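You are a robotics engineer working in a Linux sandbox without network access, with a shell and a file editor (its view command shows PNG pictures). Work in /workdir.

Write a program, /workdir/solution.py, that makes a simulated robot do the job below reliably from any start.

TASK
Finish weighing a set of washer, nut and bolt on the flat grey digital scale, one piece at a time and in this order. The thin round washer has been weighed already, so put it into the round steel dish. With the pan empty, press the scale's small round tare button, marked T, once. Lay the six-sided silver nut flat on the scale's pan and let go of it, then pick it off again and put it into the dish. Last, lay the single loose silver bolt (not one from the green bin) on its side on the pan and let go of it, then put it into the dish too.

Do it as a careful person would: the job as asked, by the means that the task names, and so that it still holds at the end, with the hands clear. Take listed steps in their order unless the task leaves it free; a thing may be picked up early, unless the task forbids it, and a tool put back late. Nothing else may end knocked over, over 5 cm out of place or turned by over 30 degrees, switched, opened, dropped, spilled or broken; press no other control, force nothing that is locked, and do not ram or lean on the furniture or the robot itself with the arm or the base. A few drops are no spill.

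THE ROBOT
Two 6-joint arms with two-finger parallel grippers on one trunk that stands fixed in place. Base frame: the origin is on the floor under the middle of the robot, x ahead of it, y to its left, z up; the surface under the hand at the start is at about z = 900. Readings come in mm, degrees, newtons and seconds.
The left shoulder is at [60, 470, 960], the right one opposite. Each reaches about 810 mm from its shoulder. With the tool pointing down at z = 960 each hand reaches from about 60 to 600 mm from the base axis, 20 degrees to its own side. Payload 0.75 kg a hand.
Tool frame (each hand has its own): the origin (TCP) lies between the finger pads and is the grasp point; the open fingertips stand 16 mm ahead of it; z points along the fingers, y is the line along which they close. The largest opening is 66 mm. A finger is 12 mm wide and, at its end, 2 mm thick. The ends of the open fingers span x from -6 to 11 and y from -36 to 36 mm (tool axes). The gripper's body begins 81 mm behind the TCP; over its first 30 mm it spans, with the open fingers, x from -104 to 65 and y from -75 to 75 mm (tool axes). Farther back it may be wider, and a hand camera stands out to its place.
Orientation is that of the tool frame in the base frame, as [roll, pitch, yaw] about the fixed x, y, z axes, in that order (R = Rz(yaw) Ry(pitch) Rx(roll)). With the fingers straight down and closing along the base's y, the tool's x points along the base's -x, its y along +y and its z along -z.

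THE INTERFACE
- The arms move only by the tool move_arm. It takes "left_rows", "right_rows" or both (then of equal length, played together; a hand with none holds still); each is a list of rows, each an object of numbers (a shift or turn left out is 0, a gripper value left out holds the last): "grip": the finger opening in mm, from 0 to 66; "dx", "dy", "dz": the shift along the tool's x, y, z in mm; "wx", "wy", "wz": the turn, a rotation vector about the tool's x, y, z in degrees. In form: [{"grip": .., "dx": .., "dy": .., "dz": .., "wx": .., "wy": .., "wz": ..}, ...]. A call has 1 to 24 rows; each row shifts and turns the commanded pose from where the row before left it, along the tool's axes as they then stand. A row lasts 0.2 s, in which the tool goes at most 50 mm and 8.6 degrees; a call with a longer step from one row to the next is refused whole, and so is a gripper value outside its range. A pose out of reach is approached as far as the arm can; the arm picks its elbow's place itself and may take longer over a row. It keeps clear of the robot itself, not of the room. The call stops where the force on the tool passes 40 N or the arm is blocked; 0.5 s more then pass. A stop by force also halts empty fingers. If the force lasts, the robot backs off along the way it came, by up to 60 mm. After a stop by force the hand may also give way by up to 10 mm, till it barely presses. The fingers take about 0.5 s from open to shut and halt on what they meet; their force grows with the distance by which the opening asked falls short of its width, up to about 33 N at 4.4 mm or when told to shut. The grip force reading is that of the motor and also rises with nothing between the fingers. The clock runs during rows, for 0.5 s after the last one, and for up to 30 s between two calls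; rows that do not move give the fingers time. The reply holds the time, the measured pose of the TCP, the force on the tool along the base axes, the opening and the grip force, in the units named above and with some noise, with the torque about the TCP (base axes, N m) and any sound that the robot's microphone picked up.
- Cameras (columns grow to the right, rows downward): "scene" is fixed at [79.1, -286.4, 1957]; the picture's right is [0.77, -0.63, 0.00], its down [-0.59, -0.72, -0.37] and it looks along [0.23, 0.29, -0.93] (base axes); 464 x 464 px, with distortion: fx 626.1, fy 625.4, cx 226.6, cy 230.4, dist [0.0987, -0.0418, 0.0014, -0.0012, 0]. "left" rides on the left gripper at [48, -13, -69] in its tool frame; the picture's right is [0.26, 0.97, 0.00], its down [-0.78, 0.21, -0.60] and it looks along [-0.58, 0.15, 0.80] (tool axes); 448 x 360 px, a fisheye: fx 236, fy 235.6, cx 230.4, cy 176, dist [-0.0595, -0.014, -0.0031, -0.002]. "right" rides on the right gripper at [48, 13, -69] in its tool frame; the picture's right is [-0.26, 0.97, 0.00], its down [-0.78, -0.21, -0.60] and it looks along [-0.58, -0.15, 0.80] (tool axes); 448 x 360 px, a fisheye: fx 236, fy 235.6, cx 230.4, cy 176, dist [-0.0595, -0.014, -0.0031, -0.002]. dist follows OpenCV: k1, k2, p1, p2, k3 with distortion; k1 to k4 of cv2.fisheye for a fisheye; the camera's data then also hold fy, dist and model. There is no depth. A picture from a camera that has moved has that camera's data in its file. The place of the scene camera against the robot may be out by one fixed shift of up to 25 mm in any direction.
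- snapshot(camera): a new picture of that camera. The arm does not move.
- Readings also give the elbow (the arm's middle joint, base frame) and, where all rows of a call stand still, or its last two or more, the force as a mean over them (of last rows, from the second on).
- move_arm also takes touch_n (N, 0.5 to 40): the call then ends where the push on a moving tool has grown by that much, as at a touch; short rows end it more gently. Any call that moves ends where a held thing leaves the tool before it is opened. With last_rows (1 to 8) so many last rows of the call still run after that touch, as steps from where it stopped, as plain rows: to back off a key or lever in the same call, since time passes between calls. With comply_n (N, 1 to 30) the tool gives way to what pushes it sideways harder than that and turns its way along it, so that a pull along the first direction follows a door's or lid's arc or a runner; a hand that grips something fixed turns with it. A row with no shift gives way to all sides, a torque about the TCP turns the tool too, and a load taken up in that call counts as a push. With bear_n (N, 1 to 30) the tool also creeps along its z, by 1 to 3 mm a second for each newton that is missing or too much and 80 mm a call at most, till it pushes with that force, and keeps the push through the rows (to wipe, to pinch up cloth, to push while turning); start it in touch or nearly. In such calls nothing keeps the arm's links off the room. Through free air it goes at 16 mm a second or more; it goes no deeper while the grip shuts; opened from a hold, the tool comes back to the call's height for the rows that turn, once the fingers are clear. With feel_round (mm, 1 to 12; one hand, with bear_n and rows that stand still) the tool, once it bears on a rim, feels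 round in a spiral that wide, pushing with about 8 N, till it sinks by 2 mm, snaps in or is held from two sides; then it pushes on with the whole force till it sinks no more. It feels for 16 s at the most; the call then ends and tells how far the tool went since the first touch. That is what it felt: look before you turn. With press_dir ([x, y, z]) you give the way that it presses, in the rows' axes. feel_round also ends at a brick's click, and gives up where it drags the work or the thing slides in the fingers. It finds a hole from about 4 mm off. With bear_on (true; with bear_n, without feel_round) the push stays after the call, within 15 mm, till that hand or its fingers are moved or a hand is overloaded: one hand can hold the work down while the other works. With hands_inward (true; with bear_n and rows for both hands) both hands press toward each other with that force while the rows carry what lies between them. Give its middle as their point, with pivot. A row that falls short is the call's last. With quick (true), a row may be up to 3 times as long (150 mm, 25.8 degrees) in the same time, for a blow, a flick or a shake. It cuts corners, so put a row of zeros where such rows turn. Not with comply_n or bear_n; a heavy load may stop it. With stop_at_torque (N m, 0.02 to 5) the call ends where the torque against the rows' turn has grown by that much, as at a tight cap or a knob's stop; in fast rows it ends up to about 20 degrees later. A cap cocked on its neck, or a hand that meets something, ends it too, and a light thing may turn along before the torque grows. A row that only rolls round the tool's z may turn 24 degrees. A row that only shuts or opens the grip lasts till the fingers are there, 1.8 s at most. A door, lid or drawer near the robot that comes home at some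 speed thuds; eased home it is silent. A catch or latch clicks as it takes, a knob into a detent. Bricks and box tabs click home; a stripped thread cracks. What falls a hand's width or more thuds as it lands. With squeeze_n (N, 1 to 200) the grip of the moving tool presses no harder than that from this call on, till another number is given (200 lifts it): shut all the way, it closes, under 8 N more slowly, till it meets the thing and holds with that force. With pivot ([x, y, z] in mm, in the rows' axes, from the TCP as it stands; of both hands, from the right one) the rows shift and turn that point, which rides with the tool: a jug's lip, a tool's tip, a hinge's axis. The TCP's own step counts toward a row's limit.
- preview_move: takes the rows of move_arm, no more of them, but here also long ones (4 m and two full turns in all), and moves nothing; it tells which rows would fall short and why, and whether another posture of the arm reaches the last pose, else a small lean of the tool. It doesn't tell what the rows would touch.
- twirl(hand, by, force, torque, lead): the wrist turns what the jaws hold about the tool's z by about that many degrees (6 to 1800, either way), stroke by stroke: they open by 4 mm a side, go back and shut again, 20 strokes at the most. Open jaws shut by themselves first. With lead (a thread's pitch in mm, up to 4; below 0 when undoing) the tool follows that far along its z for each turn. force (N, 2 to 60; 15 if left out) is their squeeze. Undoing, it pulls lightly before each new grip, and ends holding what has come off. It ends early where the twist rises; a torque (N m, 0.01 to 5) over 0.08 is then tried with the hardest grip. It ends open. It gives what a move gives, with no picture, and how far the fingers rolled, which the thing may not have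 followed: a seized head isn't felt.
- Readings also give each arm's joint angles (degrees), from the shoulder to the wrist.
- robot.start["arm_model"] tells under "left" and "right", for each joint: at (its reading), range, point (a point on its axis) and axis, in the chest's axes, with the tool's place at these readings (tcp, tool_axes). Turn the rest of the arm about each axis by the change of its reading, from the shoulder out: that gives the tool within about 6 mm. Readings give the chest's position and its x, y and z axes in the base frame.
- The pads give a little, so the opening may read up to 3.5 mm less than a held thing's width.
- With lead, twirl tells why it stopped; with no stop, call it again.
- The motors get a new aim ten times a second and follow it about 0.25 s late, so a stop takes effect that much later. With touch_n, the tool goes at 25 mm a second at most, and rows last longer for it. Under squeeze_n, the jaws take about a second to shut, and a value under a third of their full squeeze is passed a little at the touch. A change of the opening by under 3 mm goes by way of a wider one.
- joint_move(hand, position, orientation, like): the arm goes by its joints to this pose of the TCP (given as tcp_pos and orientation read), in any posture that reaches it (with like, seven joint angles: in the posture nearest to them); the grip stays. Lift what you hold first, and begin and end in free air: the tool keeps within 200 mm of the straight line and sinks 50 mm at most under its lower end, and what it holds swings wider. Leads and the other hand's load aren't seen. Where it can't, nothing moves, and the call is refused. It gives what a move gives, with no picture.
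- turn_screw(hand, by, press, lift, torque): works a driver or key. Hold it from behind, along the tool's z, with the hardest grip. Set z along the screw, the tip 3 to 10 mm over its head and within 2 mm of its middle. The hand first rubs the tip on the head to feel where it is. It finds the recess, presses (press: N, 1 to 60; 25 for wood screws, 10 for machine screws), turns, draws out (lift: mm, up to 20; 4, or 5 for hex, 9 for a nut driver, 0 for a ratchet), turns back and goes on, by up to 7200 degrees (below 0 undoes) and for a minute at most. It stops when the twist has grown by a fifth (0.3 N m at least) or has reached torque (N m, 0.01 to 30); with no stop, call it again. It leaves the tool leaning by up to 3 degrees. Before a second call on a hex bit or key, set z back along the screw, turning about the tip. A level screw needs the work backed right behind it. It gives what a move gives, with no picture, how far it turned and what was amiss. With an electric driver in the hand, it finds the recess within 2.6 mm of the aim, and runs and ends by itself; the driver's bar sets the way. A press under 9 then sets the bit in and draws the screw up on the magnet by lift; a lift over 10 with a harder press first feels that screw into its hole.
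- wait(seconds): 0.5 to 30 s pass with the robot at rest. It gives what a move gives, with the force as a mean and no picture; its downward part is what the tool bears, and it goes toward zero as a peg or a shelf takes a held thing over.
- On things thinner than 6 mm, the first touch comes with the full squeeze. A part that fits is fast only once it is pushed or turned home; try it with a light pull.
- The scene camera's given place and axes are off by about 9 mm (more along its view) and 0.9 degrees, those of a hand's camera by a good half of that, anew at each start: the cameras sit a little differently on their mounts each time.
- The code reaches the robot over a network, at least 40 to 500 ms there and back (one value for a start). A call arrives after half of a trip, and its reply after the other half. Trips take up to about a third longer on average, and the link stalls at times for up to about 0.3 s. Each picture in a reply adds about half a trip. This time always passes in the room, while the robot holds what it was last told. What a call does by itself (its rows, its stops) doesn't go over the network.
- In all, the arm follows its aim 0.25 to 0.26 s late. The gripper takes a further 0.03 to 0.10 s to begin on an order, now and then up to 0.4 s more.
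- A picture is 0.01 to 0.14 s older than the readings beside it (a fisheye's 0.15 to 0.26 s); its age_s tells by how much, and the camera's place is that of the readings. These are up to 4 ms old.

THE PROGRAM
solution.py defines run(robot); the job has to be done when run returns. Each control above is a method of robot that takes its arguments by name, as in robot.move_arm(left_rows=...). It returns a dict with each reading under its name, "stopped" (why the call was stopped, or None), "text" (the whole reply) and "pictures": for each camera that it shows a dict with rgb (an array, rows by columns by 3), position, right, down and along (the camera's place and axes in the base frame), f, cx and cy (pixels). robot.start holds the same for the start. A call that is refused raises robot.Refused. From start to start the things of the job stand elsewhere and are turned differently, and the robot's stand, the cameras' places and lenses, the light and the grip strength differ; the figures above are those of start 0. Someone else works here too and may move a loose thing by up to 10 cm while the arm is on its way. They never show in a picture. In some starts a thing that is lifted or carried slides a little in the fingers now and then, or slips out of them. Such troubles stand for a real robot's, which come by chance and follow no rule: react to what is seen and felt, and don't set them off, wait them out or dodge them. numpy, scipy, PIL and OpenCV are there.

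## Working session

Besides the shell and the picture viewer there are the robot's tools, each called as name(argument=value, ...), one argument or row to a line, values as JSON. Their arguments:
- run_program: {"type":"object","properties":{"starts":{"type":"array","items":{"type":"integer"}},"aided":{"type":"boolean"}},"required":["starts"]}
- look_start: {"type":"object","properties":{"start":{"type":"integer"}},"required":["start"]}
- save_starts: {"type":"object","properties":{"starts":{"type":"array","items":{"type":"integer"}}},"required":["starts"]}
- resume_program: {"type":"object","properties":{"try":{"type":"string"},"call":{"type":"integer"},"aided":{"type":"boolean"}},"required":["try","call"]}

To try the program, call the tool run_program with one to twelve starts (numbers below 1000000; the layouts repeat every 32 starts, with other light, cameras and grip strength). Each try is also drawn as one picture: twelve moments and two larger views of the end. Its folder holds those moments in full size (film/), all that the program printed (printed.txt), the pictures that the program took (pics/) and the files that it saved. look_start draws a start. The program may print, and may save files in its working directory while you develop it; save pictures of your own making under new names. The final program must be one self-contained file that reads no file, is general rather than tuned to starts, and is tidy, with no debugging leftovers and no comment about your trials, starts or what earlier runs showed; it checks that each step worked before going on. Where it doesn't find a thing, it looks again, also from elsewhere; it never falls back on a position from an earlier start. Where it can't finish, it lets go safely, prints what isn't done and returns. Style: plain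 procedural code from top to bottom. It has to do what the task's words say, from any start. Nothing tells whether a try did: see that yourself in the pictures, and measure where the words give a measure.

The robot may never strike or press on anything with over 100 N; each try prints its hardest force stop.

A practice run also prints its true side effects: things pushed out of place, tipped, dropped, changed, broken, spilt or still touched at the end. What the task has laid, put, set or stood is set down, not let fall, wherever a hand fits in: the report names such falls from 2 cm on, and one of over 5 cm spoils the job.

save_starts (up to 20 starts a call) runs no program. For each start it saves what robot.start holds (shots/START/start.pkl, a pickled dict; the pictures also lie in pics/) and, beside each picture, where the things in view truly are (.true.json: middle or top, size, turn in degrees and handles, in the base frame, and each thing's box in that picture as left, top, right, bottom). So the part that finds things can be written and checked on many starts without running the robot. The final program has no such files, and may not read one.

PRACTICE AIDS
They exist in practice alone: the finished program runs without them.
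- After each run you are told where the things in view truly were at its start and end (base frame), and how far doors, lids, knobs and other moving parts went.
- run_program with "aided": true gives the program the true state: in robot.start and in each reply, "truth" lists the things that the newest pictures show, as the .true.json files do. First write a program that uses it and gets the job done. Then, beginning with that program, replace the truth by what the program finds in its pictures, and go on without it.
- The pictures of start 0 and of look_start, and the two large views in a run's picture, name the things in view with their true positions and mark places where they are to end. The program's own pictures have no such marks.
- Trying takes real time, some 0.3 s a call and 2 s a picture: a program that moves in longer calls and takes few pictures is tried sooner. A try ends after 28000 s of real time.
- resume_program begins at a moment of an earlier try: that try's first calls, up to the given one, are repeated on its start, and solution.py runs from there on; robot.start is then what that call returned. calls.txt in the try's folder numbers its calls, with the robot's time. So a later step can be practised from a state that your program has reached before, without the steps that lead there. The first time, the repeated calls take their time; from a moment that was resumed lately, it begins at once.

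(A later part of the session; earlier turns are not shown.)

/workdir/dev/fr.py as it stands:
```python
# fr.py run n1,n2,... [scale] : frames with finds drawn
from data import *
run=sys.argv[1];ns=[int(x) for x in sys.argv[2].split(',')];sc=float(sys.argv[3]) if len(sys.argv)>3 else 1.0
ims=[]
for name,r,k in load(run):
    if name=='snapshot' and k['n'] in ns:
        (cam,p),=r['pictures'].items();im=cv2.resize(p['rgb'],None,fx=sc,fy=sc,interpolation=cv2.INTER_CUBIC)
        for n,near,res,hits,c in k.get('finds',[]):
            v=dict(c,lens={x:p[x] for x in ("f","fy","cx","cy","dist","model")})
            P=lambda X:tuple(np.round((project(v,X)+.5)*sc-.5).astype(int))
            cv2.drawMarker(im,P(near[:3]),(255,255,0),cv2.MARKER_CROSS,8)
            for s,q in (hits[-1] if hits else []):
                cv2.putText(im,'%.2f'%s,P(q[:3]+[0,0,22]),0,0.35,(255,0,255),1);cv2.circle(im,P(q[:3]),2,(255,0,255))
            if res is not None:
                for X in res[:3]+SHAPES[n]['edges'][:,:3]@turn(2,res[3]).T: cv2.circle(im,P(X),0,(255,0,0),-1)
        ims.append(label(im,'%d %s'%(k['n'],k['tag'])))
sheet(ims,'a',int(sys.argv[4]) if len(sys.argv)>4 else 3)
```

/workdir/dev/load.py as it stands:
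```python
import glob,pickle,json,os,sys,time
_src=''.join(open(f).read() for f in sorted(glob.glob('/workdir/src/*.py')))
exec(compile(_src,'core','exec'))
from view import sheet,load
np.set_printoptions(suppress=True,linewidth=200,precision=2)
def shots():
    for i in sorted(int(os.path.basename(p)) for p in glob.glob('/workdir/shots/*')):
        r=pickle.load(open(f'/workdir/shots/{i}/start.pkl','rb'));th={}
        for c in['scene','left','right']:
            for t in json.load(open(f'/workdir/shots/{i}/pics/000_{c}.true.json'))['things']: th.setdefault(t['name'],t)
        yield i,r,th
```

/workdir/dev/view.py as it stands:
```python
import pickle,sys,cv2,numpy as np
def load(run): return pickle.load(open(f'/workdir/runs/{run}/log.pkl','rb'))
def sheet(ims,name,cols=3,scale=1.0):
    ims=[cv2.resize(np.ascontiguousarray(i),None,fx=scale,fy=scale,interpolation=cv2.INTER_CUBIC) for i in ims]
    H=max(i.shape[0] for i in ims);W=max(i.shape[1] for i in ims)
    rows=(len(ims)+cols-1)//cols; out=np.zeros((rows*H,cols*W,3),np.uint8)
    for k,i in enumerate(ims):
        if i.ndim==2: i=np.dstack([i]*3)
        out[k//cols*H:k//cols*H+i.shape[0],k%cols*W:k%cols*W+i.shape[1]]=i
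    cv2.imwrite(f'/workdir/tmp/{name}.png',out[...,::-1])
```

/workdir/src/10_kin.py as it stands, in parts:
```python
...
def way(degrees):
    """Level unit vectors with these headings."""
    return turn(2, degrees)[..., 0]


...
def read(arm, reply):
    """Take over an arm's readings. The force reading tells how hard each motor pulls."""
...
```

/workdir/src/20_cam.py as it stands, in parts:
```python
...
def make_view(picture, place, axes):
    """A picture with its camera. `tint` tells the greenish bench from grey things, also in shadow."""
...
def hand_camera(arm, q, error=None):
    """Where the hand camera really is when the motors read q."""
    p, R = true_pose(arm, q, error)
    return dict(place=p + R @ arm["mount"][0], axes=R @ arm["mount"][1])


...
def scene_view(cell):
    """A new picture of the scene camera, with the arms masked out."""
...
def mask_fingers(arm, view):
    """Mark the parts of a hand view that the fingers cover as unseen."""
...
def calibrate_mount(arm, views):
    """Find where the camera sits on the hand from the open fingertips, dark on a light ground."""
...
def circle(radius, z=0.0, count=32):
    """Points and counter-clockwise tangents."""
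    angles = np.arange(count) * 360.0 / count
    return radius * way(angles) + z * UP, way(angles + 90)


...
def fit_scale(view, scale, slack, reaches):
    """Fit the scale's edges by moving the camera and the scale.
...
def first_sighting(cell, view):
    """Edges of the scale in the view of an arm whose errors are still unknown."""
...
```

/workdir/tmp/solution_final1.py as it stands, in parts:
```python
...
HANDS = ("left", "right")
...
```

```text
truly, parts that move: digital scale tare button slides from 0 (shut) to 2 (open) mm: -0 at the start, -0 to 2 on the way, -0 at the end; beige nutrunner bit turns from 0 (shut) to 360 (open) degrees: 0 at the start, 0 to 0 on the way, 0 at the end; latch plate left screw turns from 0 (shut) to 1080 (open) degrees: 0 at the start, 0 to 0 on the way, 0 at the end; work bench fixture clamp turns from 0 (shut) to 95 (open) degrees: 31 at the start, 31 to 31 on the way, 31 at the end; work bench fixture swing stop turns from -90 (shut) to 0 (open) degrees: -90 at the start, -90 to -90 on the way, -90 at the end; latch plate left screw turns from 0 (shut) to 1080 (open) degrees: 0 at the start, 0 to 0 on the way, 0 at the end; latch plate left washer slides from 0 (shut) to 4 (open) mm: 0 at the start, 0 to 0 on the way, 0 at the end; latch plate right screw turns from 0 (shut) to 1080 (open) degrees: 0 at the start, 0 to 0 on the way, 0 at the end
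 138.3 SLIP pick_up washer the washer slipped from the fingers
 160.0 SLIP pick_up washer the washer slipped from the fingers
 182.6 SLIP pick_up washer the washer slipped from the fingers
 205.9 SLIP pick_up washer the washer slipped from the fingers
 230.4 SLIP pick_up washer the washer slipped from the fingers
 253.8 SLIP pick_up washer the washer slipped from the fingers
 277.3 SLIP pick_up washer the washer slipped from the fingers
Trouble: the washer could not be brought to the dish.
Done: the washer, the nut and the bolt lie in the dish.

start 5092: the program ran to its end; ended at 270 s after 114 calls; force stops 0; side effects: none; picture: runs/030_start5092/film.png
truly, at the start (base frame, mm): washer middle [455.0, -78.0, 919.0], turned -146.0 degrees; steel parts dish middle [318.0, -52.0, 915.0], turned -2.0 degrees; digital scale tare button middle [425.0, 36.0, 919.0], slid to -0.0 (shut 0.0, open 2.0); nut middle [292.0, -218.0, 904.0], turned -110.0 degrees; digital scale pan top [480.0, -68.0, 918.0], turned 180.0 degrees; bolt middle [336.0, 74.0, 909.0], turned -92.0 degrees; beige nutrunner bit middle [531.0, -219.0, 1003.0], turned to 0.0 degrees (shut 0.0, open 360.0); digital scale middle [480.0, -50.0, 909.0], turned 180.0 degrees; latch plate left screw middle [585.0, -330.0, 915.0], turned to 0.0 degrees (shut 0.0, open 1080.0); latch plate middle [571.0, -350.0, 906.0], turned 0.0 degrees; latch plate right screw middle [585.0, -370.0, 915.0], turned to 0.0 degrees (shut 0.0, open 1080.0); work bench fixture clamp middle [637.0, -47.0, 1013.0], turned to 31.0 degrees (shut 0.0, open 95.0); latch plate left screw middle [590.0, -480.0, 915.0], turned to 0.0 degrees (shut 0.0, open 1080.0)
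truly, at the end (base frame, mm): washer middle [307.0, -77.0, 905.0], turned -135.0 degrees; steel parts dish middle [318.0, -52.0, 915.0], turned -2.0 degrees; digital scale tare button middle [425.0, 36.0, 919.0], slid to -0.0 (shut 0.0, open 2.0); nut middle [331.0, -70.0, 908.0], turned -120.0 degrees; digital scale pan top [480.0, -68.0, 918.0], turned 180.0 degrees; bolt middle [300.0, -44.0, 913.0], turned -121.0 degrees; latch plate middle [576.0, -500.0, 906.0], turned 0.0 degrees; link arm middle [617.0, -620.0, 907.0], turned 0.0 degrees; latch plate right screw middle [585.0, -370.0, 915.0], turned to 0.0 degrees (shut 0.0, open 1080.0); link arm middle [617.0, -675.0, 907.0], turned 0.0 degrees; latch plate middle [571.0, -350.0, 906.0], turned 0.0 degrees; black link arm bush middle [660.0, -620.0, 920.0], slid to 0.0 (shut 0.0, open 10.0); latch plate left screw middle [585.0, -330.0, 915.0], turned to 0.0 degrees (shut 0.0, open 1080.0); link arm middle [617.0, -730.0, 907.0], turned 0.0 degrees; blue link arm bush middle [660.0, -675.0, 920.0], slid to 0.0 (shut 0.0, open 10.0); beige nutrunner bit middle [531.0, -219.0, 1003.0], turned to 0.0 degrees (shut 0.0, open 360.0)
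truly, parts that move: digital scale tare button slides from 0 (shut) to 2 (open) mm: -0 at the start, -0 to 2 on the way, -0 at the end; beige nutrunner bit turns from 0 (shut) to 360 (open) degrees: 0 at the start, 0 to 0 on the way, 0 at the end; latch plate left screw turns from 0 (shut) to 1080 (open) degrees: 0 at the start, 0 to 0 on the way, 0 at the end; latch plate right screw turns from 0 (shut) to 1080 (open) degrees: 0 at the start, 0 to 0 on the way, 0 at the end; work bench fixture clamp turns from 0 (shut) to 95 (open) degrees: 31 at the start, 31 to 31 on the way, 31 at the end; latch plate left screw turns from 0 (shut) to 1080 (open) degrees: 0 at the start, 0 to 0 on the way, 0 at the end; latch plate right screw turns from 0 (shut) to 1080 (open) degrees: 0 at the start, 0 to 0 on the way, 0 at the end; latch plate right screw turns from 0 (shut) to 1080 (open) degrees: 0 at the start, 0 to 0 on the way, 0 at the end
Done: the washer, the nut and the bolt lie in the dish.

start 5105: the program ran to its end; ended at 280 s after 120 calls; force stops 0; side effects: none; picture: runs/030_start5105/film.png
truly, at the start (base frame, mm): washer middle [488.0, -81.0, 919.0], turned 14.0 degrees; steel parts dish middle [375.0, -50.0, 915.0], turned 0.0 degrees; digital scale tare button middle [475.0, 36.0, 919.0], slid to -0.0 (shut 0.0, open 2.0); nut middle [343.0, -148.0, 904.0], turned 4.0 degrees; digital scale pan top [530.0, -68.0, 918.0], turned -180.0 degrees; bolt middle [335.0, 186.0, 909.0], turned 59.0 degrees; beige nutrunner bit middle [581.0, -219.0, 1003.0], turned to 0.0 degrees (shut 0.0, open 360.0); digital scale middle [530.0, -50.0, 909.0], turned -180.0 degrees; work bench fixture clamp middle [687.0, -47.0, 1013.0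], turned to 31.0 degrees (shut 0.0, open 95.0); latch plate middle [621.0, -350.0, 906.0], turned 0.0 degrees
truly, at the end (base frame, mm): washer middle [363.0, -72.0, 905.0], turned 15.0 degrees; steel parts dish middle [375.0, -50.0, 915.0], turned 0.0 degrees; digital scale tare button middle [475.0, 36.0, 919.0], slid to -0.0 (shut 0.0, open 2.0); nut middle [385.0, -63.0, 908.0], turned -14.0 degrees; digital scale pan top [530.0, -68.0, 918.0], turned -180.0 degrees; bolt middle [376.0, -38.0, 913.0], turned 164.0 degrees; latch plate middle [626.0, -500.0, 906.0], turned 0.0 degrees; link arm middle [667.0, -620.0, 907.0], turned 0.0 degrees; tester on key middle [690.0, 625.0, 952.0], slid to -0.0 (shut 0.0, open 2.0); link arm middle [667.0, -675.0, 907.0], turned 0.0 degrees; tester zero key middle [690.0, 665.0, 952.0], slid to -0.0 (shut 0.0, open 2.0); link arm middle [667.0, -730.0, 907.0], turned 0.0 degrees; rubber stamp middle [610.0, -840.0, 939.0], turned 0.0 degrees; black link arm bush middle [710.0, -620.0, 920.0], slid to 0.0 (shut 0.0, open 10.0); latch plate middle [621.0, -350.0, 906.0], turned 0.0 degrees; blue link arm bush middle [710.0, -675.0, 920.0], slid to 0.0 (shut 0.0, open 10.0)
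truly, parts that move: digital scale tare button slides from 0 (shut) to 2 (open) mm: -0 at the start, -0 to 2 on the way, -0 at the end; beige nutrunner bit turns from 0 (shut) to 360 (open) degrees: 0 at the start, 0 to 0 on the way, 0 at the end; work bench fixture clamp turns from 0 (shut) to 95 (open) degrees: 31 at the start, 31 to 31 on the way, 31 at the end; tester zero key slides from 0 (shut) to 2 (open) mm: -0 at the start, -0 to -0 on the way, -0 at the end; blue link arm bush slides from 0 (shut) to 10 (open) mm: 0 at the start, 0 to 0 on the way, 0 at the end; silver link arm bush slides from 0 (shut) to 10 (open) mm: 0 at the start, 0 to 0 on the way, 0 at the end; work bench fixture swing stop turns from -90 (shut) to 0 (open) degrees: -90 at the start, -90 to -90 on the way, -90 at the end; latch plate left screw turns from 0 (shut) to 1080 (open) degrees: 0 at the start, 0 to 0 on the way, 0 at the end
Done: the washer, the nut and the bolt lie in the dish.

start 5118: the program ran to its end; ended at 240 s after 118 calls; force stops 0; side effects: none; picture: runs/030_start5118/film.png
truly, at the start (base frame, mm): washer middle [422.0, -41.0, 919.0], turned -88.0 degrees; steel parts dish middle [312.0, -96.0, 915.0], turned -87.0 degrees; digital scale tare button middle [425.0, -14.0, 919.0], slid to -0.0 (shut 0.0, open 2.0); nut middle [349.0, -214.0, 904.0], turned 154.0 degrees; digital scale pan top [480.0, -118.0, 918.0], turned 180.0 degrees; bolt middle [329.0, 128.0, 909.0], turned -176.0 degrees; beige nutrunner bit middle [531.0, -269.0, 1003.0], turned to 0.0 degrees (shut 0.0, open 360.0); digital scale middle [480.0, -100.0, 909.0], turned 180.0 degrees; tester on key middle [640.0, 575.0, 952.0], slid to -0.0 (shut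 0.0, open 2.0); tester zero key middle [640.0, 615.0, 952.0], slid to -0.0 (shut 0.0, open 2.0); microfibre cloth middle [676.0, 361.0, 903.0]; tester run-down screw middle [670.0, 675.0, 981.0], turned to 0.0 degrees (shut 0.0, open 1080.0); work bench fixture clamp middle [637.0, -97.0, 1013.0], turned to 31.0 degrees (shut 0.0, open 95.0); latch plate left screw middle [585.0, -380.0, 915.0], turned to 0.0 degrees (shut 0.0, open 1080.0); latch plate middle [571.0, -400.0, 906.0], turned 0.0 degrees
truly, at the end (base frame, mm): washer middle [299.0, -119.0, 905.0], turned -76.0 degrees; steel parts dish middle [312.0, -96.0, 915.0], turned -87.0 degrees; digital scale tare button middle [425.0, -14.0, 919.0], slid to -0.0 (shut 0.0, open 2.0); nut middle [322.0, -115.0, 908.0], turned 178.0 degrees; digital scale pan top [480.0, -118.0, 918.0], turned 180.0 degrees; bolt middle [320.0, -85.0, 913.0], turned 148.0 degrees; latch plate middle [576.0, -550.0, 906.0], turned 0.0 degrees; latch plate left screw middle [590.0, -530.0, 915.0], turned to 0.0 degrees (shut 0.0, open 1080.0); latch plate right screw middle [590.0, -570.0, 915.0], turned to 0.0 degrees (shut 0.0, open 1080.0); latch plate middle [571.0, -400.0, 906.0], turned 0.0 degrees; latch plate left screw middle [585.0, -380.0, 915.0], turned to 0.0 degrees (shut 0.0, open 1080.0); beige nutrunner bit middle [531.0, -269.0, 1003.0], turned to 0.0 degrees (shut 0.0, open 360.0); link arm middle [617.0, -670.0, 907.0], turned 0.0 degrees; black link arm bush middle [660.0, -670.0, 920.0], slid to 0.0 (shut 0.0, open 10.0); link arm middle [617.0, -725.0, 907.0], turned 0.0 degrees; latch plate middle [696.0, -555.0, 906.0], turned 0.0 degrees
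truly, parts that move: digital scale tare button slides from 0 (shut) to 2 (open) mm: -0 at the start, -0 to 2 on the way, -0 at the end; beige nutrunner bit turns from 0 (shut) to 360 (open) degrees: 0 at the start, 0 to 0 on the way, 0 at the end; tester on key slides from 0 (shut) to 2 (open) mm: -0 at the start, -0 to -0 on the way, -0 at the end; tester zero key slides from 0 (shut) to 2 (open) mm: -0 at the start, -0 to -0 on the way, -0 at the end; tester run-down screw turns from 0 (shut) to 1080 (open) degrees: 0 at the start, 0 to 0 on the way, 0 at the end; work bench fixture clamp turns from 0 (shut) to 95 (open) degrees: 31 at the start, 31 to 31 on the way, 31 at the end; latch plate left screw turns from 0 (shut) to 1080 (open) degrees: 0 at the start, 0 to 0 on the way, 0 at the end; work bench fixture swing stop turns from -90 (shut) to 0 (open) degrees: -90 at the start, -90 to -90 on the way, -90 at the end
Done: the washer, the nut and the bolt lie in the dish.

start 5131: the program ran to its end; ended at 261 s after 113 calls; force stops 0; side effects: washer was let fall 4 cm into its place; picture: runs/030_start5131/film.png
truly, at the start (base frame, mm): washer middle [425.0, -19.0, 919.0], turned 60.0 degrees; steel parts dish middle [296.0, -75.0, 915.0], turned 93.0 degrees; digital scale tare button middle [425.0, 36.0, 919.0], slid to -0.0 (shut 0.0, open 2.0); nut middle [291.0, -268.0, 904.0], turned -141.0 degrees; digital scale pan top [480.0, -68.0, 918.0], turned 180.0 degrees; bolt middle [361.0, 130.0, 909.0], turned 59.0 degrees; beige nutrunner bit middle [531.0, -219.0, 1003.0], turned to 0.0 degrees (shut 0.0, open 360.0); digital scale middle [480.0, -50.0, 909.0], turned 180.0 degrees; work bench fixture clamp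 middle [637.0, -47.0, 1013.0], turned to 31.0 degrees (shut 0.0, open 95.0); latch plate left screw middle [585.0, -330.0, 915.0], turned to 0.0 degrees (shut 0.0, open 1080.0); latch plate middle [571.0, -350.0, 906.0], turned 0.0 degrees; latch plate right screw middle [585.0, -370.0, 915.0], turned to 0.0 degrees (shut 0.0, open 1080.0)
truly, at the end (base frame, mm): washer middle [314.0, -59.0, 905.0], turned 53.0 degrees; steel parts dish middle [296.0, -75.0, 915.0], turned 93.0 degrees; digital scale tare button middle [425.0, 36.0, 919.0], slid to -0.0 (shut 0.0, open 2.0); nut middle [308.0, -87.0, 908.0], turned -136.0 degrees; digital scale pan top [480.0, -68.0, 918.0], turned -180.0 degrees; bolt middle [277.0, -70.0, 913.0], turned 58.0 degrees; latch plate middle [576.0, -500.0, 906.0], turned 0.0 degrees; latch plate right screw middle [585.0, -370.0, 915.0], turned to 0.0 degrees (shut 0.0, open 1080.0); link arm middle [617.0, -620.0, 907.0], turned 0.0 degrees; latch plate middle [571.0, -350.0, 906.0], turned 0.0 degrees; link arm middle [617.0, -675.0, 907.0], turned 0.0 degrees; latch plate left screw middle [585.0, -330.0, 915.0], turned to 0.0 degrees (shut 0.0, open 1080.0); black link arm bush middle [660.0, -620.0, 920.0], slid to 0.0 (shut 0.0, open 10.0); beige nutrunner bit middle [531.0, -219.0, 1003.0], turned to 0.0 degrees (shut 0.0, open 360.0); link arm middle [617.0, -730.0, 907.0], turned 0.0 degrees; blue link arm bush middle [660.0, -675.0, 920.0], slid to 0.0 (shut 0.0, open 10.0)
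truly, parts that move: digital scale tare button slides from 0 (shut) to 2 (open) mm: -0 at the start, -0 to 2 on the way, -0 at the end; beige nutrunner bit turns from 0 (shut) to 360 (open) degrees: 0 at the start, 0 to 0 on the way, 0 at the end; work bench fixture clamp turns from 0 (shut) to 95 (open) degrees: 31 at the start, 31 to 31 on the way, 31 at the end; latch plate left screw turns from 0 (shut) to 1080 (open) degrees: 0 at the start, 0 to 0 on the way, 0 at the end; latch plate right screw turns from 0 (shut) to 1080 (open) degrees: 0 at the start, 0 to 0 on the way, 0 at the end; tester on key slides from 0 (shut) to 2 (open) mm: -0 at the start, -0 to -0 on the way, -0 at the end; tester zero key slides from 0 (shut) to 2 (open) mm: -0 at the start, -0 to -0 on the way, -0 at the end; blue link arm bush slides from 0 (shut) to 10 (open) mm: 0 at the start, 0 to 0 on the way, 0 at the end
  86.8 STOPPED 29 stopped in row 12 (right hand): the held thing left the tool; the commanded pose is now the measured one
  88.4 SLIP approach_dish the washer slipped from the fingers
Done: the washer, the nut and the bolt lie in the dish.

start 5144: the program ran to its end; ended at 251 s after 121 calls; force stops 0; side effects: none; picture: runs/030_start5144/film.png
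truly, at the start (base frame, mm): washer middle [555.0, -111.0, 919.0], turned 175.0 degrees; steel parts dish middle [298.0, -95.0, 915.0], turned 179.0 degrees; digital scale tare button middle [425.0, -14.0, 919.0], slid to -0.0 (shut 0.0, open 2.0); nut middle [438.0, -263.0, 904.0], turned -134.0 degrees; digital scale pan top [480.0, -118.0, 918.0], turned -180.0 degrees; bolt middle [426.0, 134.0, 909.0], turned 141.0 degrees; beige nutrunner bit middle [531.0, -269.0, 1003.0], turned to 0.0 degrees (shut 0.0, open 360.0); digital scale middle [480.0, -100.0, 909.0], turned -180.0 degrees; work bench fixture clamp middle [637.0, -97.0, 1013.0], turned to 31.0 degrees (shut 0.0, open 95.0); latch plate left screw middle [585.0, -380.0, 915.0], turned to 0.0 degrees (shut 0.0, open 1080.0); latch plate middle [571.0, -400.0, 906.0], turned 0.0 degrees; latch plate right screw middle [585.0, -420.0, 915.0], turned to 0.0 degrees (shut 0.0, open 1080.0)
truly, at the end (base frame, mm): washer middle [312.0, -80.0, 905.0], turned -127.0 degrees; steel parts dish middle [298.0, -95.0, 915.0], turned 179.0 degrees; digital scale tare button middle [425.0, -14.0, 919.0], slid to -0.0 (shut 0.0, open 2.0); nut middle [307.0, -109.0, 908.0], turned -120.0 degrees; digital scale pan top [480.0, -118.0, 918.0], turned -180.0 degrees; bolt middle [286.0, -94.0, 913.0], turned 88.0 degrees; latch plate middle [576.0, -550.0, 906.0], turned 0.0 degrees; latch plate left screw middle [590.0, -530.0, 915.0], turned to 0.0 degrees (shut 0.0, open 1080.0); latch plate right screw middle [590.0, -570.0, 915.0], turned to 0.0 degrees (shut 0.0, open 1080.0); latch plate right screw middle [585.0, -420.0, 915.0], turned to 0.0 degrees (shut 0.0, open 1080.0); latch plate middle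 [571.0, -400.0, 906.0], turned 0.0 degrees; latch plate left screw middle [585.0, -380.0, 915.0], turned to 0.0 degrees (shut 0.0, open 1080.0); beige nutrunner bit middle [531.0, -269.0, 1003.0], turned to 0.0 degrees (shut 0.0, open 360.0); link arm middle [617.0, -670.0, 907.0], turned 0.0 degrees; link arm middle [617.0, -725.0, 907.0], turned 0.0 degrees; black link arm bush middle [660.0, -670.0, 920.0], slid to 0.0 (shut 0.0, open 10.0)
truly, parts that move: digital scale tare button slides from 0 (shut) to 2 (open) mm: -0 at the start, -0 to 2 on the way, -0 at the end; beige nutrunner bit turns from 0 (shut) to 360 (open) degrees: 0 at the start, 0 to 0 on the way, 0 at the end; work bench fixture clamp turns from 0 (shut) to 95 (open) degrees: 31 at the start, 31 to 31 on the way, 31 at the end; latch plate left screw turns from 0 (shut) to 1080 (open) degrees: 0 at the start, 0 to 0 on the way, 0 at the end; latch plate right screw turns from 0 (shut) to 1080 (open) degrees: 0 at the start, 0 to 0 on the way, 0 at the end; tester on key slides from 0 (shut) to 2 (open) mm: -0 at the start, -0 to -0 on the way, -0 at the end; tester zero key slides from 0 (shut) to 2 (open) mm: -0 at the start, -0 to -0 on the way, -0 at the end; latch plate right screw turns from 0 (shut) to 1080 (open) degrees: 0 at the start, 0 to 0 on the way, 0 at the end
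 104.4 find nut #49 in home_in nut NONE [[0.04], [0.12, 0.11]]
 110.4 find nut #51 in home_in nut d 81.9 [[-0.0], [0.58, 0.21]]
Done: the washer, the nut and the bolt lie in the dish.
```

```bash
cd /workdir; md5sum solution.py tmp/solution_final1.py; cut -c1-170 runs/030_start5079/notes.txt | head -105
```

```text
98ea4e58b8f7d2cd0a1fefd630465601  solution.py
8247ff594b9db7d8def08521ce0dd22a  tmp/solution_final1.py
   8.6 locate_scale [523.0, -61.6, 0.5]
   8.6 sight_from_afar dish [(0.64, [353.0, -102.0, 900.0, 0.0]), (0.25, [369.0, -77.0, 900.0, 0.0])]
   8.6 sight_from_afar washer [(0.39, [537.0, -111.0, 918.0, 0.0]), (0.12, [534.0, -159.0, 918.0, 0.0])]
   8.6 sight_from_afar bolt [(0.84, [478.0, 165.0, 900.0, 75.0]), (0.2, [418.0, -199.0, 900.0, 30.0])]
   8.6 sight_from_afar nut [(1.32, [426.0, -200.0, 900.0, 0.0]), (0.32, [321.0, -40.0, 900.0, 0.0])]
  25.2 calibrate left [0.2, -0.0, 0.2, 2.6, 0.7, 2.6, -11.3, -22.7, -0.7] 4
  91.9 calibrate right [0.0, 0.0, 0.0, 0.0, 0.0, 0.0, 0.0, 0.0, 0.0] 0
  91.9 plan_transfer washer dish left [537.2, -111.1, 918.0, 315.0, 45.0] 40
 123.4 look #29 67
 123.4 find washer #29 in home_in washer d 2.6 [[0.7]]
 131.0 look #34 43
 131.0 find washer #34 in home_in washer d 0.5 [[0.43], [0.43, 0.07]]
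 138.3 SLIP pick_up washer the washer slipped from the fingers
 142.7 pick_up washer again
 142.7 plan_transfer washer dish left [526.1, -100.5, 918.0, -44.9, 45.0] 40
 144.1 look #40 89
 144.1 find washer #40 in home_in washer d 12.8 [[0.55]]
 151.9 look #45 47
 151.9 find washer #45 in home_in washer d 0.7 [[0.62]]
 160.0 SLIP pick_up washer the washer slipped from the fingers
 163.9 pick_up washer again
 163.9 plan_transfer washer dish left [522.1, -98.5, 918.0, -44.9, 45.0] 40
 165.3 look #51 94
 165.3 find washer #51 in home_in washer d 17.2 [[0.56]]
 165.3 pick_up washer again
 165.3 plan_transfer washer dish left [532.9, -111.9, 918.0, 315.0, 45.0] 40
 167.5 look #53 75
 167.5 find washer #53 in home_in washer d 0.0 [[0.64]]
 175.1 look #58 51
 175.1 find washer #58 in home_in washer d 0.2 [[0.58]]
 182.6 SLIP pick_up washer the washer slipped from the fingers
 186.6 pick_up washer again
 186.6 plan_transfer washer dish left [523.8, -100.0, 918.0, -45.3, 45.0] 40
 188.0 look #64 91
 188.0 find washer #64 in home_in washer d 15.0 [[0.64]]
 188.0 pick_up washer again
 188.0 plan_transfer washer dish left [533.1, -111.7, 918.0, 315.0, 45.0] 40
 190.2 look #66 77
 190.2 find washer #66 in home_in washer d 0.2 [[0.68]]
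 198.0 look #71 37
 198.0 find washer #71 in home_in washer d 0.2 [[0.44], [0.44, 0.12]]
 205.9 SLIP pick_up washer the washer slipped from the fingers
 209.9 pick_up washer again
 209.9 plan_transfer washer dish left [522.9, -97.9, 918.0, -44.9, 45.0] 40
 211.3 look #77 93
 211.3 find washer #77 in home_in washer d 17.7 [[0.56], [0.56, 0.24]]
 211.3 pick_up washer again
 211.3 plan_transfer washer dish left [533.0, -112.4, 918.0, 315.0, 45.0] 40
 214.0 look #79 72
 214.0 find washer #79 in home_in washer d 0.3 [[0.66]]
 222.7 look #84 48
 222.7 find washer #84 in home_in washer d 0.8 [[0.51], [0.51, 0.12]]
 230.4 SLIP pick_up washer the washer slipped from the fingers
 234.4 pick_up washer again
 234.4 plan_transfer washer dish left [517.4, -101.7, 918.0, -45.3, 45.0] 40
 235.8 look #90 94
 235.8 find washer #90 in home_in washer d 18.8 [[0.61]]
 235.8 pick_up washer again
 235.8 plan_transfer washer dish left [533.0, -112.1, 918.0, 315.0, 45.0] 40
 238.0 look #92 72
 238.0 find washer #92 in home_in washer d 0.2 [[0.67]]
 246.5 look #97 46
 246.5 find washer #97 in home_in washer d 0.3 [[0.59]]
 253.8 SLIP pick_up washer the washer slipped from the fingers
 257.8 pick_up washer again
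 257.8 plan_transfer washer dish left [517.7, -101.5, 918.0, -45.4, 45.0] 40
 259.2 look #103 92
 259.2 find washer #103 in home_in washer d 18.6 [[0.24], [0.53, 0.26]]
 259.2 pick_up washer again
 259.2 plan_transfer washer dish left [532.7, -112.5, 918.0, 315.0, 45.0] 40
 261.8 look #105 71
 261.8 find washer #105 in home_in washer d 0.5 [[0.65]]
 269.6 look #110 43
 269.6 find washer #110 in home_in washer d 0.8 [[0.48], [0.48, 0.15]]
 277.3 SLIP pick_up washer the washer slipped from the fingers
 281.3 pick_up washer again
 288.0 locate_scale [523.8, -61.6, 0.6]
 288.0 sight_from_afar dish [(0.66, [353.0, -102.0, 900.0, 0.0])]
 331.4 calibrate right [-0.3, 0.0, -0.1, 0.9, -0.4, 1.8, -8.5, -11.8, -0.9] 4
 331.4 plan_transfer washer dish right [524.4, -101.0, 918.0, 45.4, 25.0] 40
 340.1 look #130 50
 340.1 find washer #130 in home_in washer d 15.7 [[0.91]]
 340.1 pick_up washer again
 340.1 plan_transfer washer dish right [533.2, -114.0, 918.0, 30.0, 25.0] 40
 343.0 look #132 56
 343.0 find washer #132 in home_in washer d 0.4 [[0.84]]
 345.7 look #134 25
 345.7 find washer #134 in home_in washer d 0.6 [[0.56]]
 354.1 pick_up washer held 22.4
 358.6 look #140 5
 358.6 find dish #140 in approach_dish d 3.4 [[0.64]]
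 369.2 look #147 35
 369.2 find dish #147 in move_piece washer dish d 0.0 [[0.78]]
 369.2 find washer #147 in move_piece washer dish d 0.6 [[0.53]]
 369.2 move_piece washer dish done
 369.2 plan_press left [467.8, 23.8, 921.0, 315.0, 25.0]
 381.2 look #151 147
 384.0 look #153 63
 386.7 SOUND 154 click
 388.9 plan_transfer nut pan right [425.7, -199.6, 900.0, 60.0, 25.0] 34
 399.8 look #158 50
 399.8 find nut #158 in home_in nut d 2.5 [[0.61]]
 403.7 look #161 0
 403.7 find nut #161 in home_in nut d 0.4 [[0.55]]
 413.3 pick_up nut held 15.4
```

```bash
cd /workdir; cut -c1-150 runs/030_start5053/notes.txt | head -60
```

```text
   9.0 locate_scale [467.9, -118.3, -0.4]
   9.0 sight_from_afar dish [(0.63, [298.0, -138.0, 900.0, 0.0]), (0.17, [316.0, -112.0, 900.0, 0.0])]
   9.0 sight_from_afar washer [(0.98, [426.0, -178.0, 918.0, 0.0]), (0.15, [453.0, -216.0, 918.0, 0.0])]
   9.0 sight_from_afar bolt [(0.71, [296.0, 84.0, 900.0, 60.0]), (0.25, [275.0, 56.0, 900.0, 60.0])]
   9.0 sight_from_afar nut [(1.12, [305.0, -271.0, 900.0, 0.0]), (0.38, [278.0, 69.0, 900.0, 0.0])]
  39.3 calibrate left [-0.2, -0.1, 0.2, -0.8, 1.2, 0.9, -2.9, -14.1, 1.4] 4
  64.3 calibrate right [-0.52, -0.37, -0.32, -0.46, 0.72, 0.93, -14.18, -12.24, -5.12] 4
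  64.3 plan_transfer washer dish right [425.5, -178.4, 918.0, 45.0, 5.0] 40
  72.8 look #23 104
  72.8 find washer #23 in home_in washer d 1.2 [[0.78]]
  75.2 look #25 55
  75.2 find washer #25 in home_in washer d 1.2 [[0.72]]
  83.9 pick_up washer held 22.4
  87.8 look #31 66
  87.8 find dish #31 in approach_dish d 1.6 [[0.67]]
  97.9 look #38 99
  97.9 find dish #38 in move_piece washer dish d 0.9 [[0.64]]
  97.9 find washer #38 in move_piece washer dish d 2.5 [[0.71]]
  97.9 move_piece washer dish done
  97.9 plan_press right [413.5, -31.9, 921.0, 60.0, 20.0]
 101.5 look #40 76
 103.8 look #42 39
 107.7 SOUND 44 click
 109.9 plan_transfer nut pan right [305.3, -271.3, 900.0, 60.0, 10.0] 34
 113.9 look #47 133
 113.9 find nut #47 in home_in nut d 0.6 [[0.77]]
 113.9 pick_up nut again
 113.9 plan_transfer nut pan right [305.8, -271.1, 900.0, 25.5, 10.0] 34
 117.5 look #49 63
 117.5 find nut #49 in home_in nut d 0.4 [[0.82]]
 120.0 look #51 51
 120.0 find nut #51 in home_in nut d 1.0 [[0.73]]
 130.1 pick_up nut held 15.5
 134.7 look #57 29
 145.4 look #63 49
 145.4 find nut #63 in move_piece nut pan d 1.0 [[0.7]]
 145.4 move_piece nut pan done
 145.4 plan_transfer nut dish right [467.6, -151.4, 918.0, 47.2, 10.0] 34
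 148.0 look #65 77
 148.0 find nut #65 in home_in nut d 1.2 [[0.77]]
 150.5 look #67 43
 150.5 find nut #67 in home_in nut d 0.6 [[0.85]]
 159.6 pick_up nut held 15.5
 163.9 look #73 32
 163.9 find dish #73 in approach_dish d 0.0 [[0.68]]
 174.2 look #80 63
 174.2 find dish #80 in move_piece nut dish d 0.0 [[0.78]]
 174.2 find nut #80 in move_piece nut dish d 1.3 [[0.58]]
 174.2 move_piece nut dish done
 174.2 plan_transfer bolt pan right [296.3, 84.2, 900.0, 60.0, 30.0] 28
 178.5 look #82 0
 178.5 find bolt #82 in home_in bolt d 9.7 [[0.57]]
 181.4 look #84 2
 181.4 find bolt #84 in home_in bolt d 0.9 [[0.6]]
 190.9 pick_up bolt held 8.9
 197.5 look #91 16
 220.3 locate_scale [467.9, -118.6, -0.4]
 220.3 sight_from_afar dish [(0.7, [298.0, -138.0, 900.0, 0.0])]
 220.3 plan_transfer bolt pan right [293.7, 77.1, 900.0, 53.2, 30.0] 28
 231.0 look #104 44
```

```bash
cd /workdir/dev; python3 - <<'EOF'
from data import *
for run in ('030_start5079','030_start5053'):
    print(run,[(k['n'],k['tag'][:12],list(r['pictures'])[0][0]) for name,r,k in load(run) if name=='snapshot' and (k['tag'].startswith('calib') or 'approach_pan' in k['tag'])])
EOF
sed -n 60,90p ../runs/030_start5053/notes.txt | cut -c1-120
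```

```text
030_start5079 [(7, 'calibrate', 'l'), (9, 'calibrate', 'l'), (11, 'calibrate', 'l'), (15, 'calibrate', 'r'), (17, 'calibrate', 'r'), (19, 'calibrate', 'r'), (21, 'calibrate', 'r'), (23, 'calibrate', 'r'), (25, 'calibrate', 'r'), (120, 'calibrate', 'r'), (122, 'calibrate', 'r'), (124, 'calibrate', 'r'), (126, 'calibrate', 'r'), (128, 'calibrate', 'r'), (167, 'approach_pan', 'r'), (203, 'approach_pan', 'l')]
030_start5053 [(7, 'calibrate', 'l'), (9, 'calibrate', 'l'), (11, 'calibrate', 'l'), (13, 'calibrate', 'l'), (17, 'calibrate', 'r'), (19, 'calibrate', 'r'), (21, 'calibrate', 'r'), (57, 'approach_pan', 'r'), (91, 'approach_pan', 'r'), (113, 'approach_pan', 'r'), (135, 'approach_pan', 'l')]
 231.0 look #104 44
 231.0 find bolt #104 in home_in bolt d 0.4 [[0.59]]
 234.3 look #106 4
 234.3 find bolt #106 in home_in bolt d 0.8 [[0.62]]
 244.3 pick_up bolt held 8.8
 250.9 look #113 16
 272.9 locate_scale [467.9, -118.7, -0.4]
 272.9 sight_from_afar dish [(0.71, [298.0, -138.0, 900.0, 0.0])]
 272.9 plan_transfer bolt pan left [294.6, 78.0, 900.0, 232.6, 40.0] 28
 285.1 look #126 32
 285.1 find bolt #126 in home_in bolt d 0.9 [[0.6]]
 289.4 look #129 12
 289.4 find bolt #129 in home_in bolt d 2.6 [[0.5], [0.5]]
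 302.2 pick_up bolt held 8.4
 307.8 look #135 46
 319.1 look #141 91
 319.1 find bolt #141 in move_piece bolt pan d 6.7 [[0.62]]
 319.1 move_piece bolt pan done
 319.1 plan_transfer bolt dish right [442.4, -106.3, 918.0, 471.3, 30.0] 28
 335.9 look #146 116
 335.9 find bolt #146 in home_in bolt d 1.4 [[0.81]]
 338.9 look #148 46
 338.9 find bolt #148 in home_in bolt d 0.6 [[0.73]]
 348.6 pick_up bolt held 8.3
 352.6 look #154 2
 352.6 find dish #154 in approach_dish d 0.4 [[0.5]]
 363.0 look #161 5
 363.0 find dish #161 in move_piece bolt dish d 0.7 [[0.59]]
 363.0 find bolt #161 in move_piece bolt dish d 2.2 [[0.62]]
 363.0 move_piece bolt dish done
```

```bash
cd /workdir/dev; python3 fr.py 030_start5053 57,91,113,135 0.8 4; cp ../tmp/a.png ../tmp/b.png; python3 fr.py 030_start5079 15,17,19,21,23,25,126,128 0.8 4; python3 -c "
import cv2,numpy as np
cv2.imwrite('/workdir/tmp/a.png',np.vstack([cv2.imread('/workdir/tmp/b.png'),cv2.imread('/workdir/tmp/a.png')]))"
```

```text
(no output)
```

View /workdir/tmp/a.png

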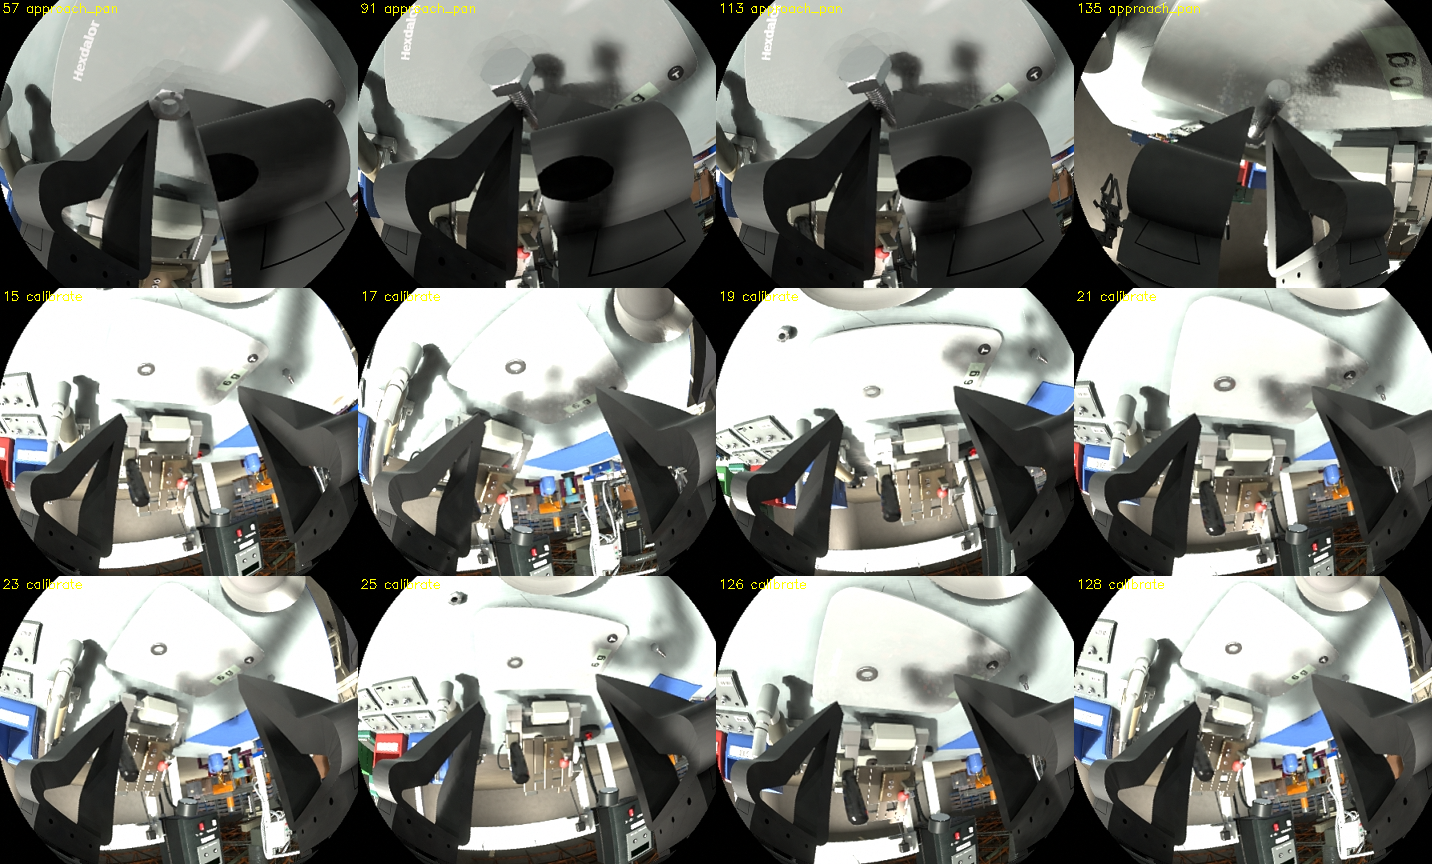

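```bash
cd /workdir/dev; cat load.py; cat > t53.py <<'EOF'
# calibration of every logged arm, offline: edges per shot
from data import *
def shots_of(run,hand):
    L=load(run); out=[]; arm=None; last=None
    for name,r,k in L:
        if name=='snapshot' and k['tag'].startswith('calibrate') and hand in r['pictures']:
            if last is not None and k['n']-last>6: break
            last=k['n']; st=k['state']; a=dict(st['arms'][hand],sightings=[])
            if arm is None: arm=dict(a); cell=dict(scale=st['scale'])
            v=make_view(r['pictures'][hand],**hand_camera(a,a['q'])); mask_fingers(a,v); v['rgb']=r['pictures'][hand]['rgb']; out.append((v,a['q']))
    return cell,arm,out
if __name__=='__main__':
    cell,arm,shots=shots_of(sys.argv[1],sys.argv[2])
    print('mount',calibrate_mount(arm,[v for v,_ in shots]))
    for v,q in shots:
        e=first_sighting(cell,dict(v,**hand_camera(arm,q))); print(len(e['uv']),'sat %.2f'%((v['rgb'][:170,60:400,1]>250).mean()))
    st=[k['state'] for n,r,k in load(sys.argv[1]) if k['state']][-1]; arm.update(error=st['arms'][sys.argv[2]]['error'],mount=st['arms'][sys.argv[2]]['mount'])
    ims=[]
    for v,q in shots:
        e=fit_scale(dict(v,**hand_camera(arm,q)),cell['scale'],[3,1,0,0],(4,2))[2]; print('with final error',len(e['uv']))
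        im=cv2.resize(v['rgb'][:200],None,fx=1.1,fy=1.1)
        for u in e['uv']: cv2.circle(im,tuple(np.round(u*1.1).astype(int)),1,(255,0,0),-1)
        t=np.clip((v['tint']-np.median(v['tint'][:150,100:350]))*1500+128,0,255).astype(np.uint8)[:200]; t=np.dstack([t]*3); t[v['has_tint'][:200]<1]=(0,0,120)
        ims.append(np.vstack([im,cv2.resize(t,None,fx=1.1,fy=1.1)]))
    sheet(ims,'a',3)
EOF
python3 t53.py 030_start5079 right
```

```text
import glob,pickle,json,os,sys,time
_src=''.join(open(f).read() for f in sorted(glob.glob('/workdir/src/*.py')))
exec(compile(_src,'core','exec'))
from view import sheet,load
np.set_printoptions(suppress=True,linewidth=200,precision=2)
def shots():
    for i in sorted(int(os.path.basename(p)) for p in glob.glob('/workdir/shots/*')):
        r=pickle.load(open(f'/workdir/shots/{i}/start.pkl','rb'));th={}
        for c in['scene','left','right']:
            for t in json.load(open(f'/workdir/shots/{i}/pics/000_{c}.true.json'))['things']: th.setdefault(t['name'],t)
        yield i,r,th
mount True
76 sat 0.60
99 sat 0.56
51 sat 0.62
57 sat 0.51
104 sat 0.54
51 sat 0.60
with final error 76
with final error 99
with final error 51
with final error 57
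with final error 103
with final error 46
```

View /workdir/tmp/a.png

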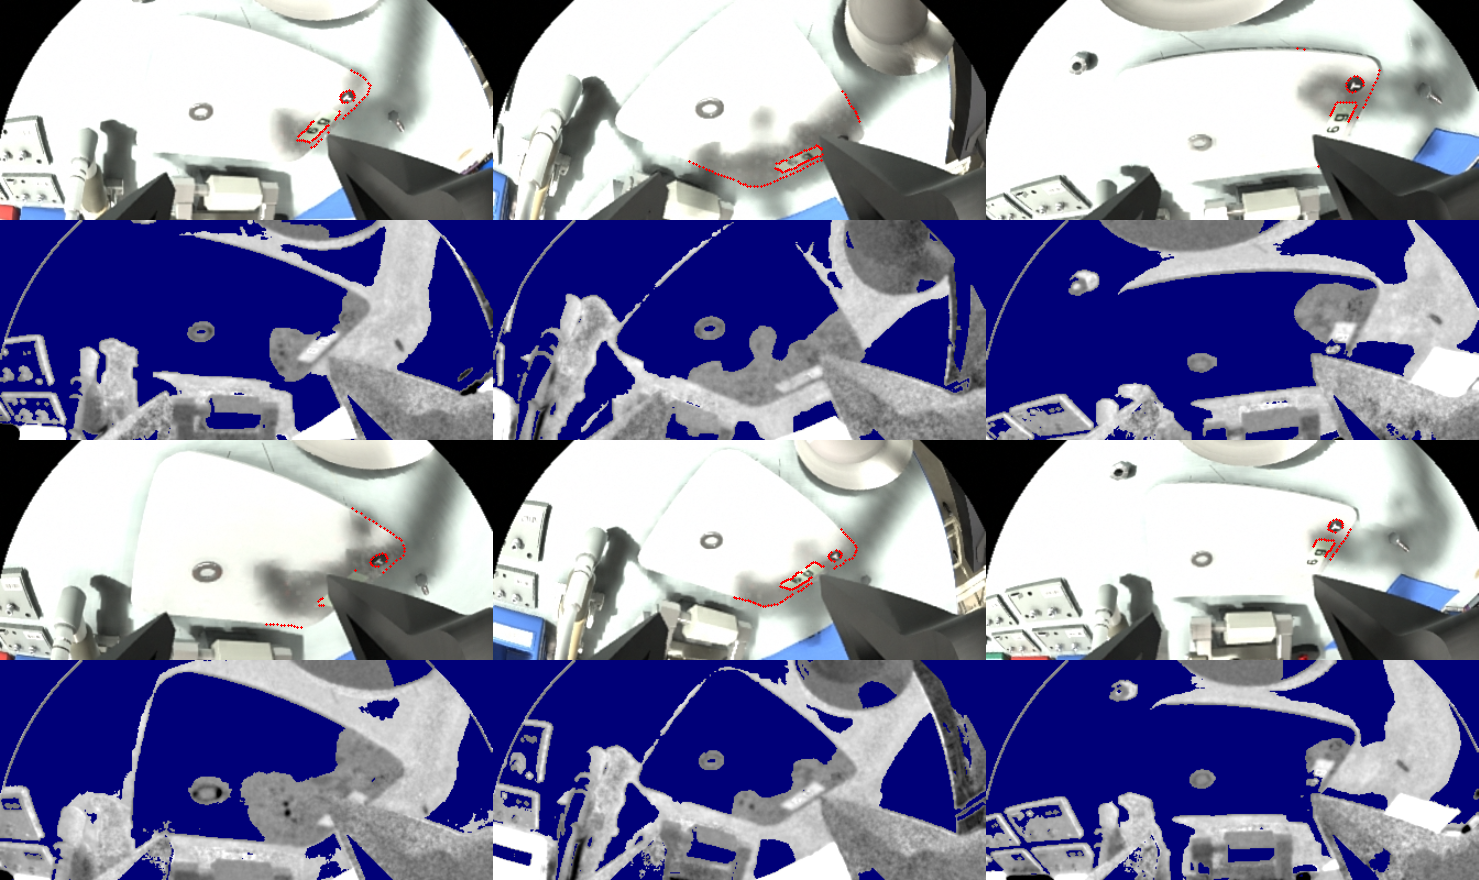

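```bash
cd /workdir/dev; cat > t54.py <<'EOF'
# counts of scale edges at the pan / button checks, and what the scene camera would show then
from data import *
import re,collections
C=collections.defaultdict(list); S=[]; W=[]
rng=np.random.default_rng(0)
runs=[os.path.basename(d) for d in sorted(glob.glob('/workdir/runs/0[123]*')) if int(os.path.basename(d)[:3])>=19 and os.path.exists(d+'/log.pkl')]
for run in runs:
    L=load(run); cnt={int(a):int(b) for a,b in re.findall(r'look #(\d+) (\d+)',open(f'/workdir/runs/{run}/notes.txt').read())}
    scene=[r['pictures']['scene'] for n,r,k in L if n=='snapshot' and 'scene' in r['pictures']][0]
    first=True
    for name,r,k in L:
        if name=='snapshot' and k['n'] in cnt and k['tag'].split()[0] in('approach_pan','press_tare'):
            tag=k['tag'].split()[0]; st=k['state']; a=st['arms'][list(r['pictures'])[0]]
            if tag=='press_tare': tag+=' low' if a['opening']<10 else ' high'
            C[tag].append(cnt[k['n']])
            class R:
                def snapshot(self,camera): return dict(pictures=dict(scene=scene))
            cell=dict(robot=R(),overhead=st['overhead'],arms=list(st['arms'].values()))
            v=scene_view(cell)
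            S.append((len(fit_scale(v,st['scale'],[1,0.1,1,0.3],(3,2))[2]['uv']),tag,run))
            for d in (20,50,90):
                W.append((d,len(fit_scale(v,st['scale']+np.r_[d*way(rng.uniform(0,360))[:2],0],[1,0.1,1,0.3],(3,2))[2]['uv'])))
for t,v in C.items(): print(t,len(v),sorted(v)[:12],np.median(v))
print('scene right',sorted(s[0] for s in S)[:30],np.median([s[0] for s in S]))
for d in (20,50,90): print('scene wrong',d,np.percentile([w[1] for w in W if w[0]==d],[50,75,90,97,100]))
EOF
time python3 t54.py
```

```text
press_tare high 50 [34, 63, 76, 80, 89, 91, 98, 118, 121, 121, 123, 124] 133.5
press_tare low 46 [21, 23, 23, 24, 25, 25, 25, 26, 27, 27, 28, 29] 37.0
approach_pan 98 [16, 16, 19, 20, 22, 23, 24, 26, 27, 28, 29, 33] 52.0
scene right [0, 0, 1, 1, 41, 53, 54, 57, 60, 61, 61, 62, 65, 70, 72, 74, 75, 77, 77, 79, 80, 80, 81, 83, 86, 86, 87, 88, 88, 88] 119.0
scene wrong 20 [ 3.   33.75 48.   61.42 78.  ]
scene wrong 50 [ 1.    7.75 21.7  44.21 53.  ]
scene wrong 90 [ 2.    5.   12.   24.63 38.  ]
real	1m2.956s
user	0m59.835s
sys	0m1.153s
```

```bash
cd /workdir/dev; cat > t55.py <<'EOF'
# edges per calibration view with the right and with wrong calibrations
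from t53 import *
rng=np.random.default_rng(0); R=[];W=[];T=[]
runs=[os.path.basename(d) for d in sorted(glob.glob('/workdir/runs/0[23]*')) if int(os.path.basename(d)[:3])>=25 and os.path.exists(d+'/log.pkl')]
for run in runs:
    st=[k['state'] for n,r,k in load(run) if k['state']][-1]
    for hand in HANDS:
        cell,arm,shots=shots_of(run,hand); arm.update(error=st['arms'][hand]['error'],mount=st['arms'][hand]['mount'])
        def count(err):
            return [len(fit_scale(dict(v,**hand_camera(arm,q,err)),cell['scale'],[3,1,0,0],(4,2))[2]['uv']) for v,q in shots]
        c=count(arm['error']); R+=c; T.append(sum(c[:3]))
        if min(c)<80: print(run,hand,c)
        W+=count(arm['error']+np.r_[rng.normal(0,1,6)*[2,1,1,4,4,4],25*way(rng.uniform(0,360))])
print('right',np.percentile(R,[0,5,10,25,50,100]),'totals',np.percentile(T,[0,5,10,25,50,100]));print('wrong',np.percentile(W,[50,75,90,97,100]))
EOF
time python3 t55.py
```

```text
025_start235 left [157, 161, 74, 112]
025_start240 left [108, 132, 75, 148]
030_start5053 left [121, 125, 72, 116]
030_start5079 right [76, 99, 51, 57, 103, 46]
030_start5131 left [96, 146, 71, 152]
right [ 46.   84.8 107.6 132.  152.  210. ] totals [226.   316.35 382.6  438.25 460.   540.  ]
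wrong [ 12.    25.    64.4  102.12 150.  ]
real	0m34.557s
user	0m33.781s
sys	0m0.630s
```

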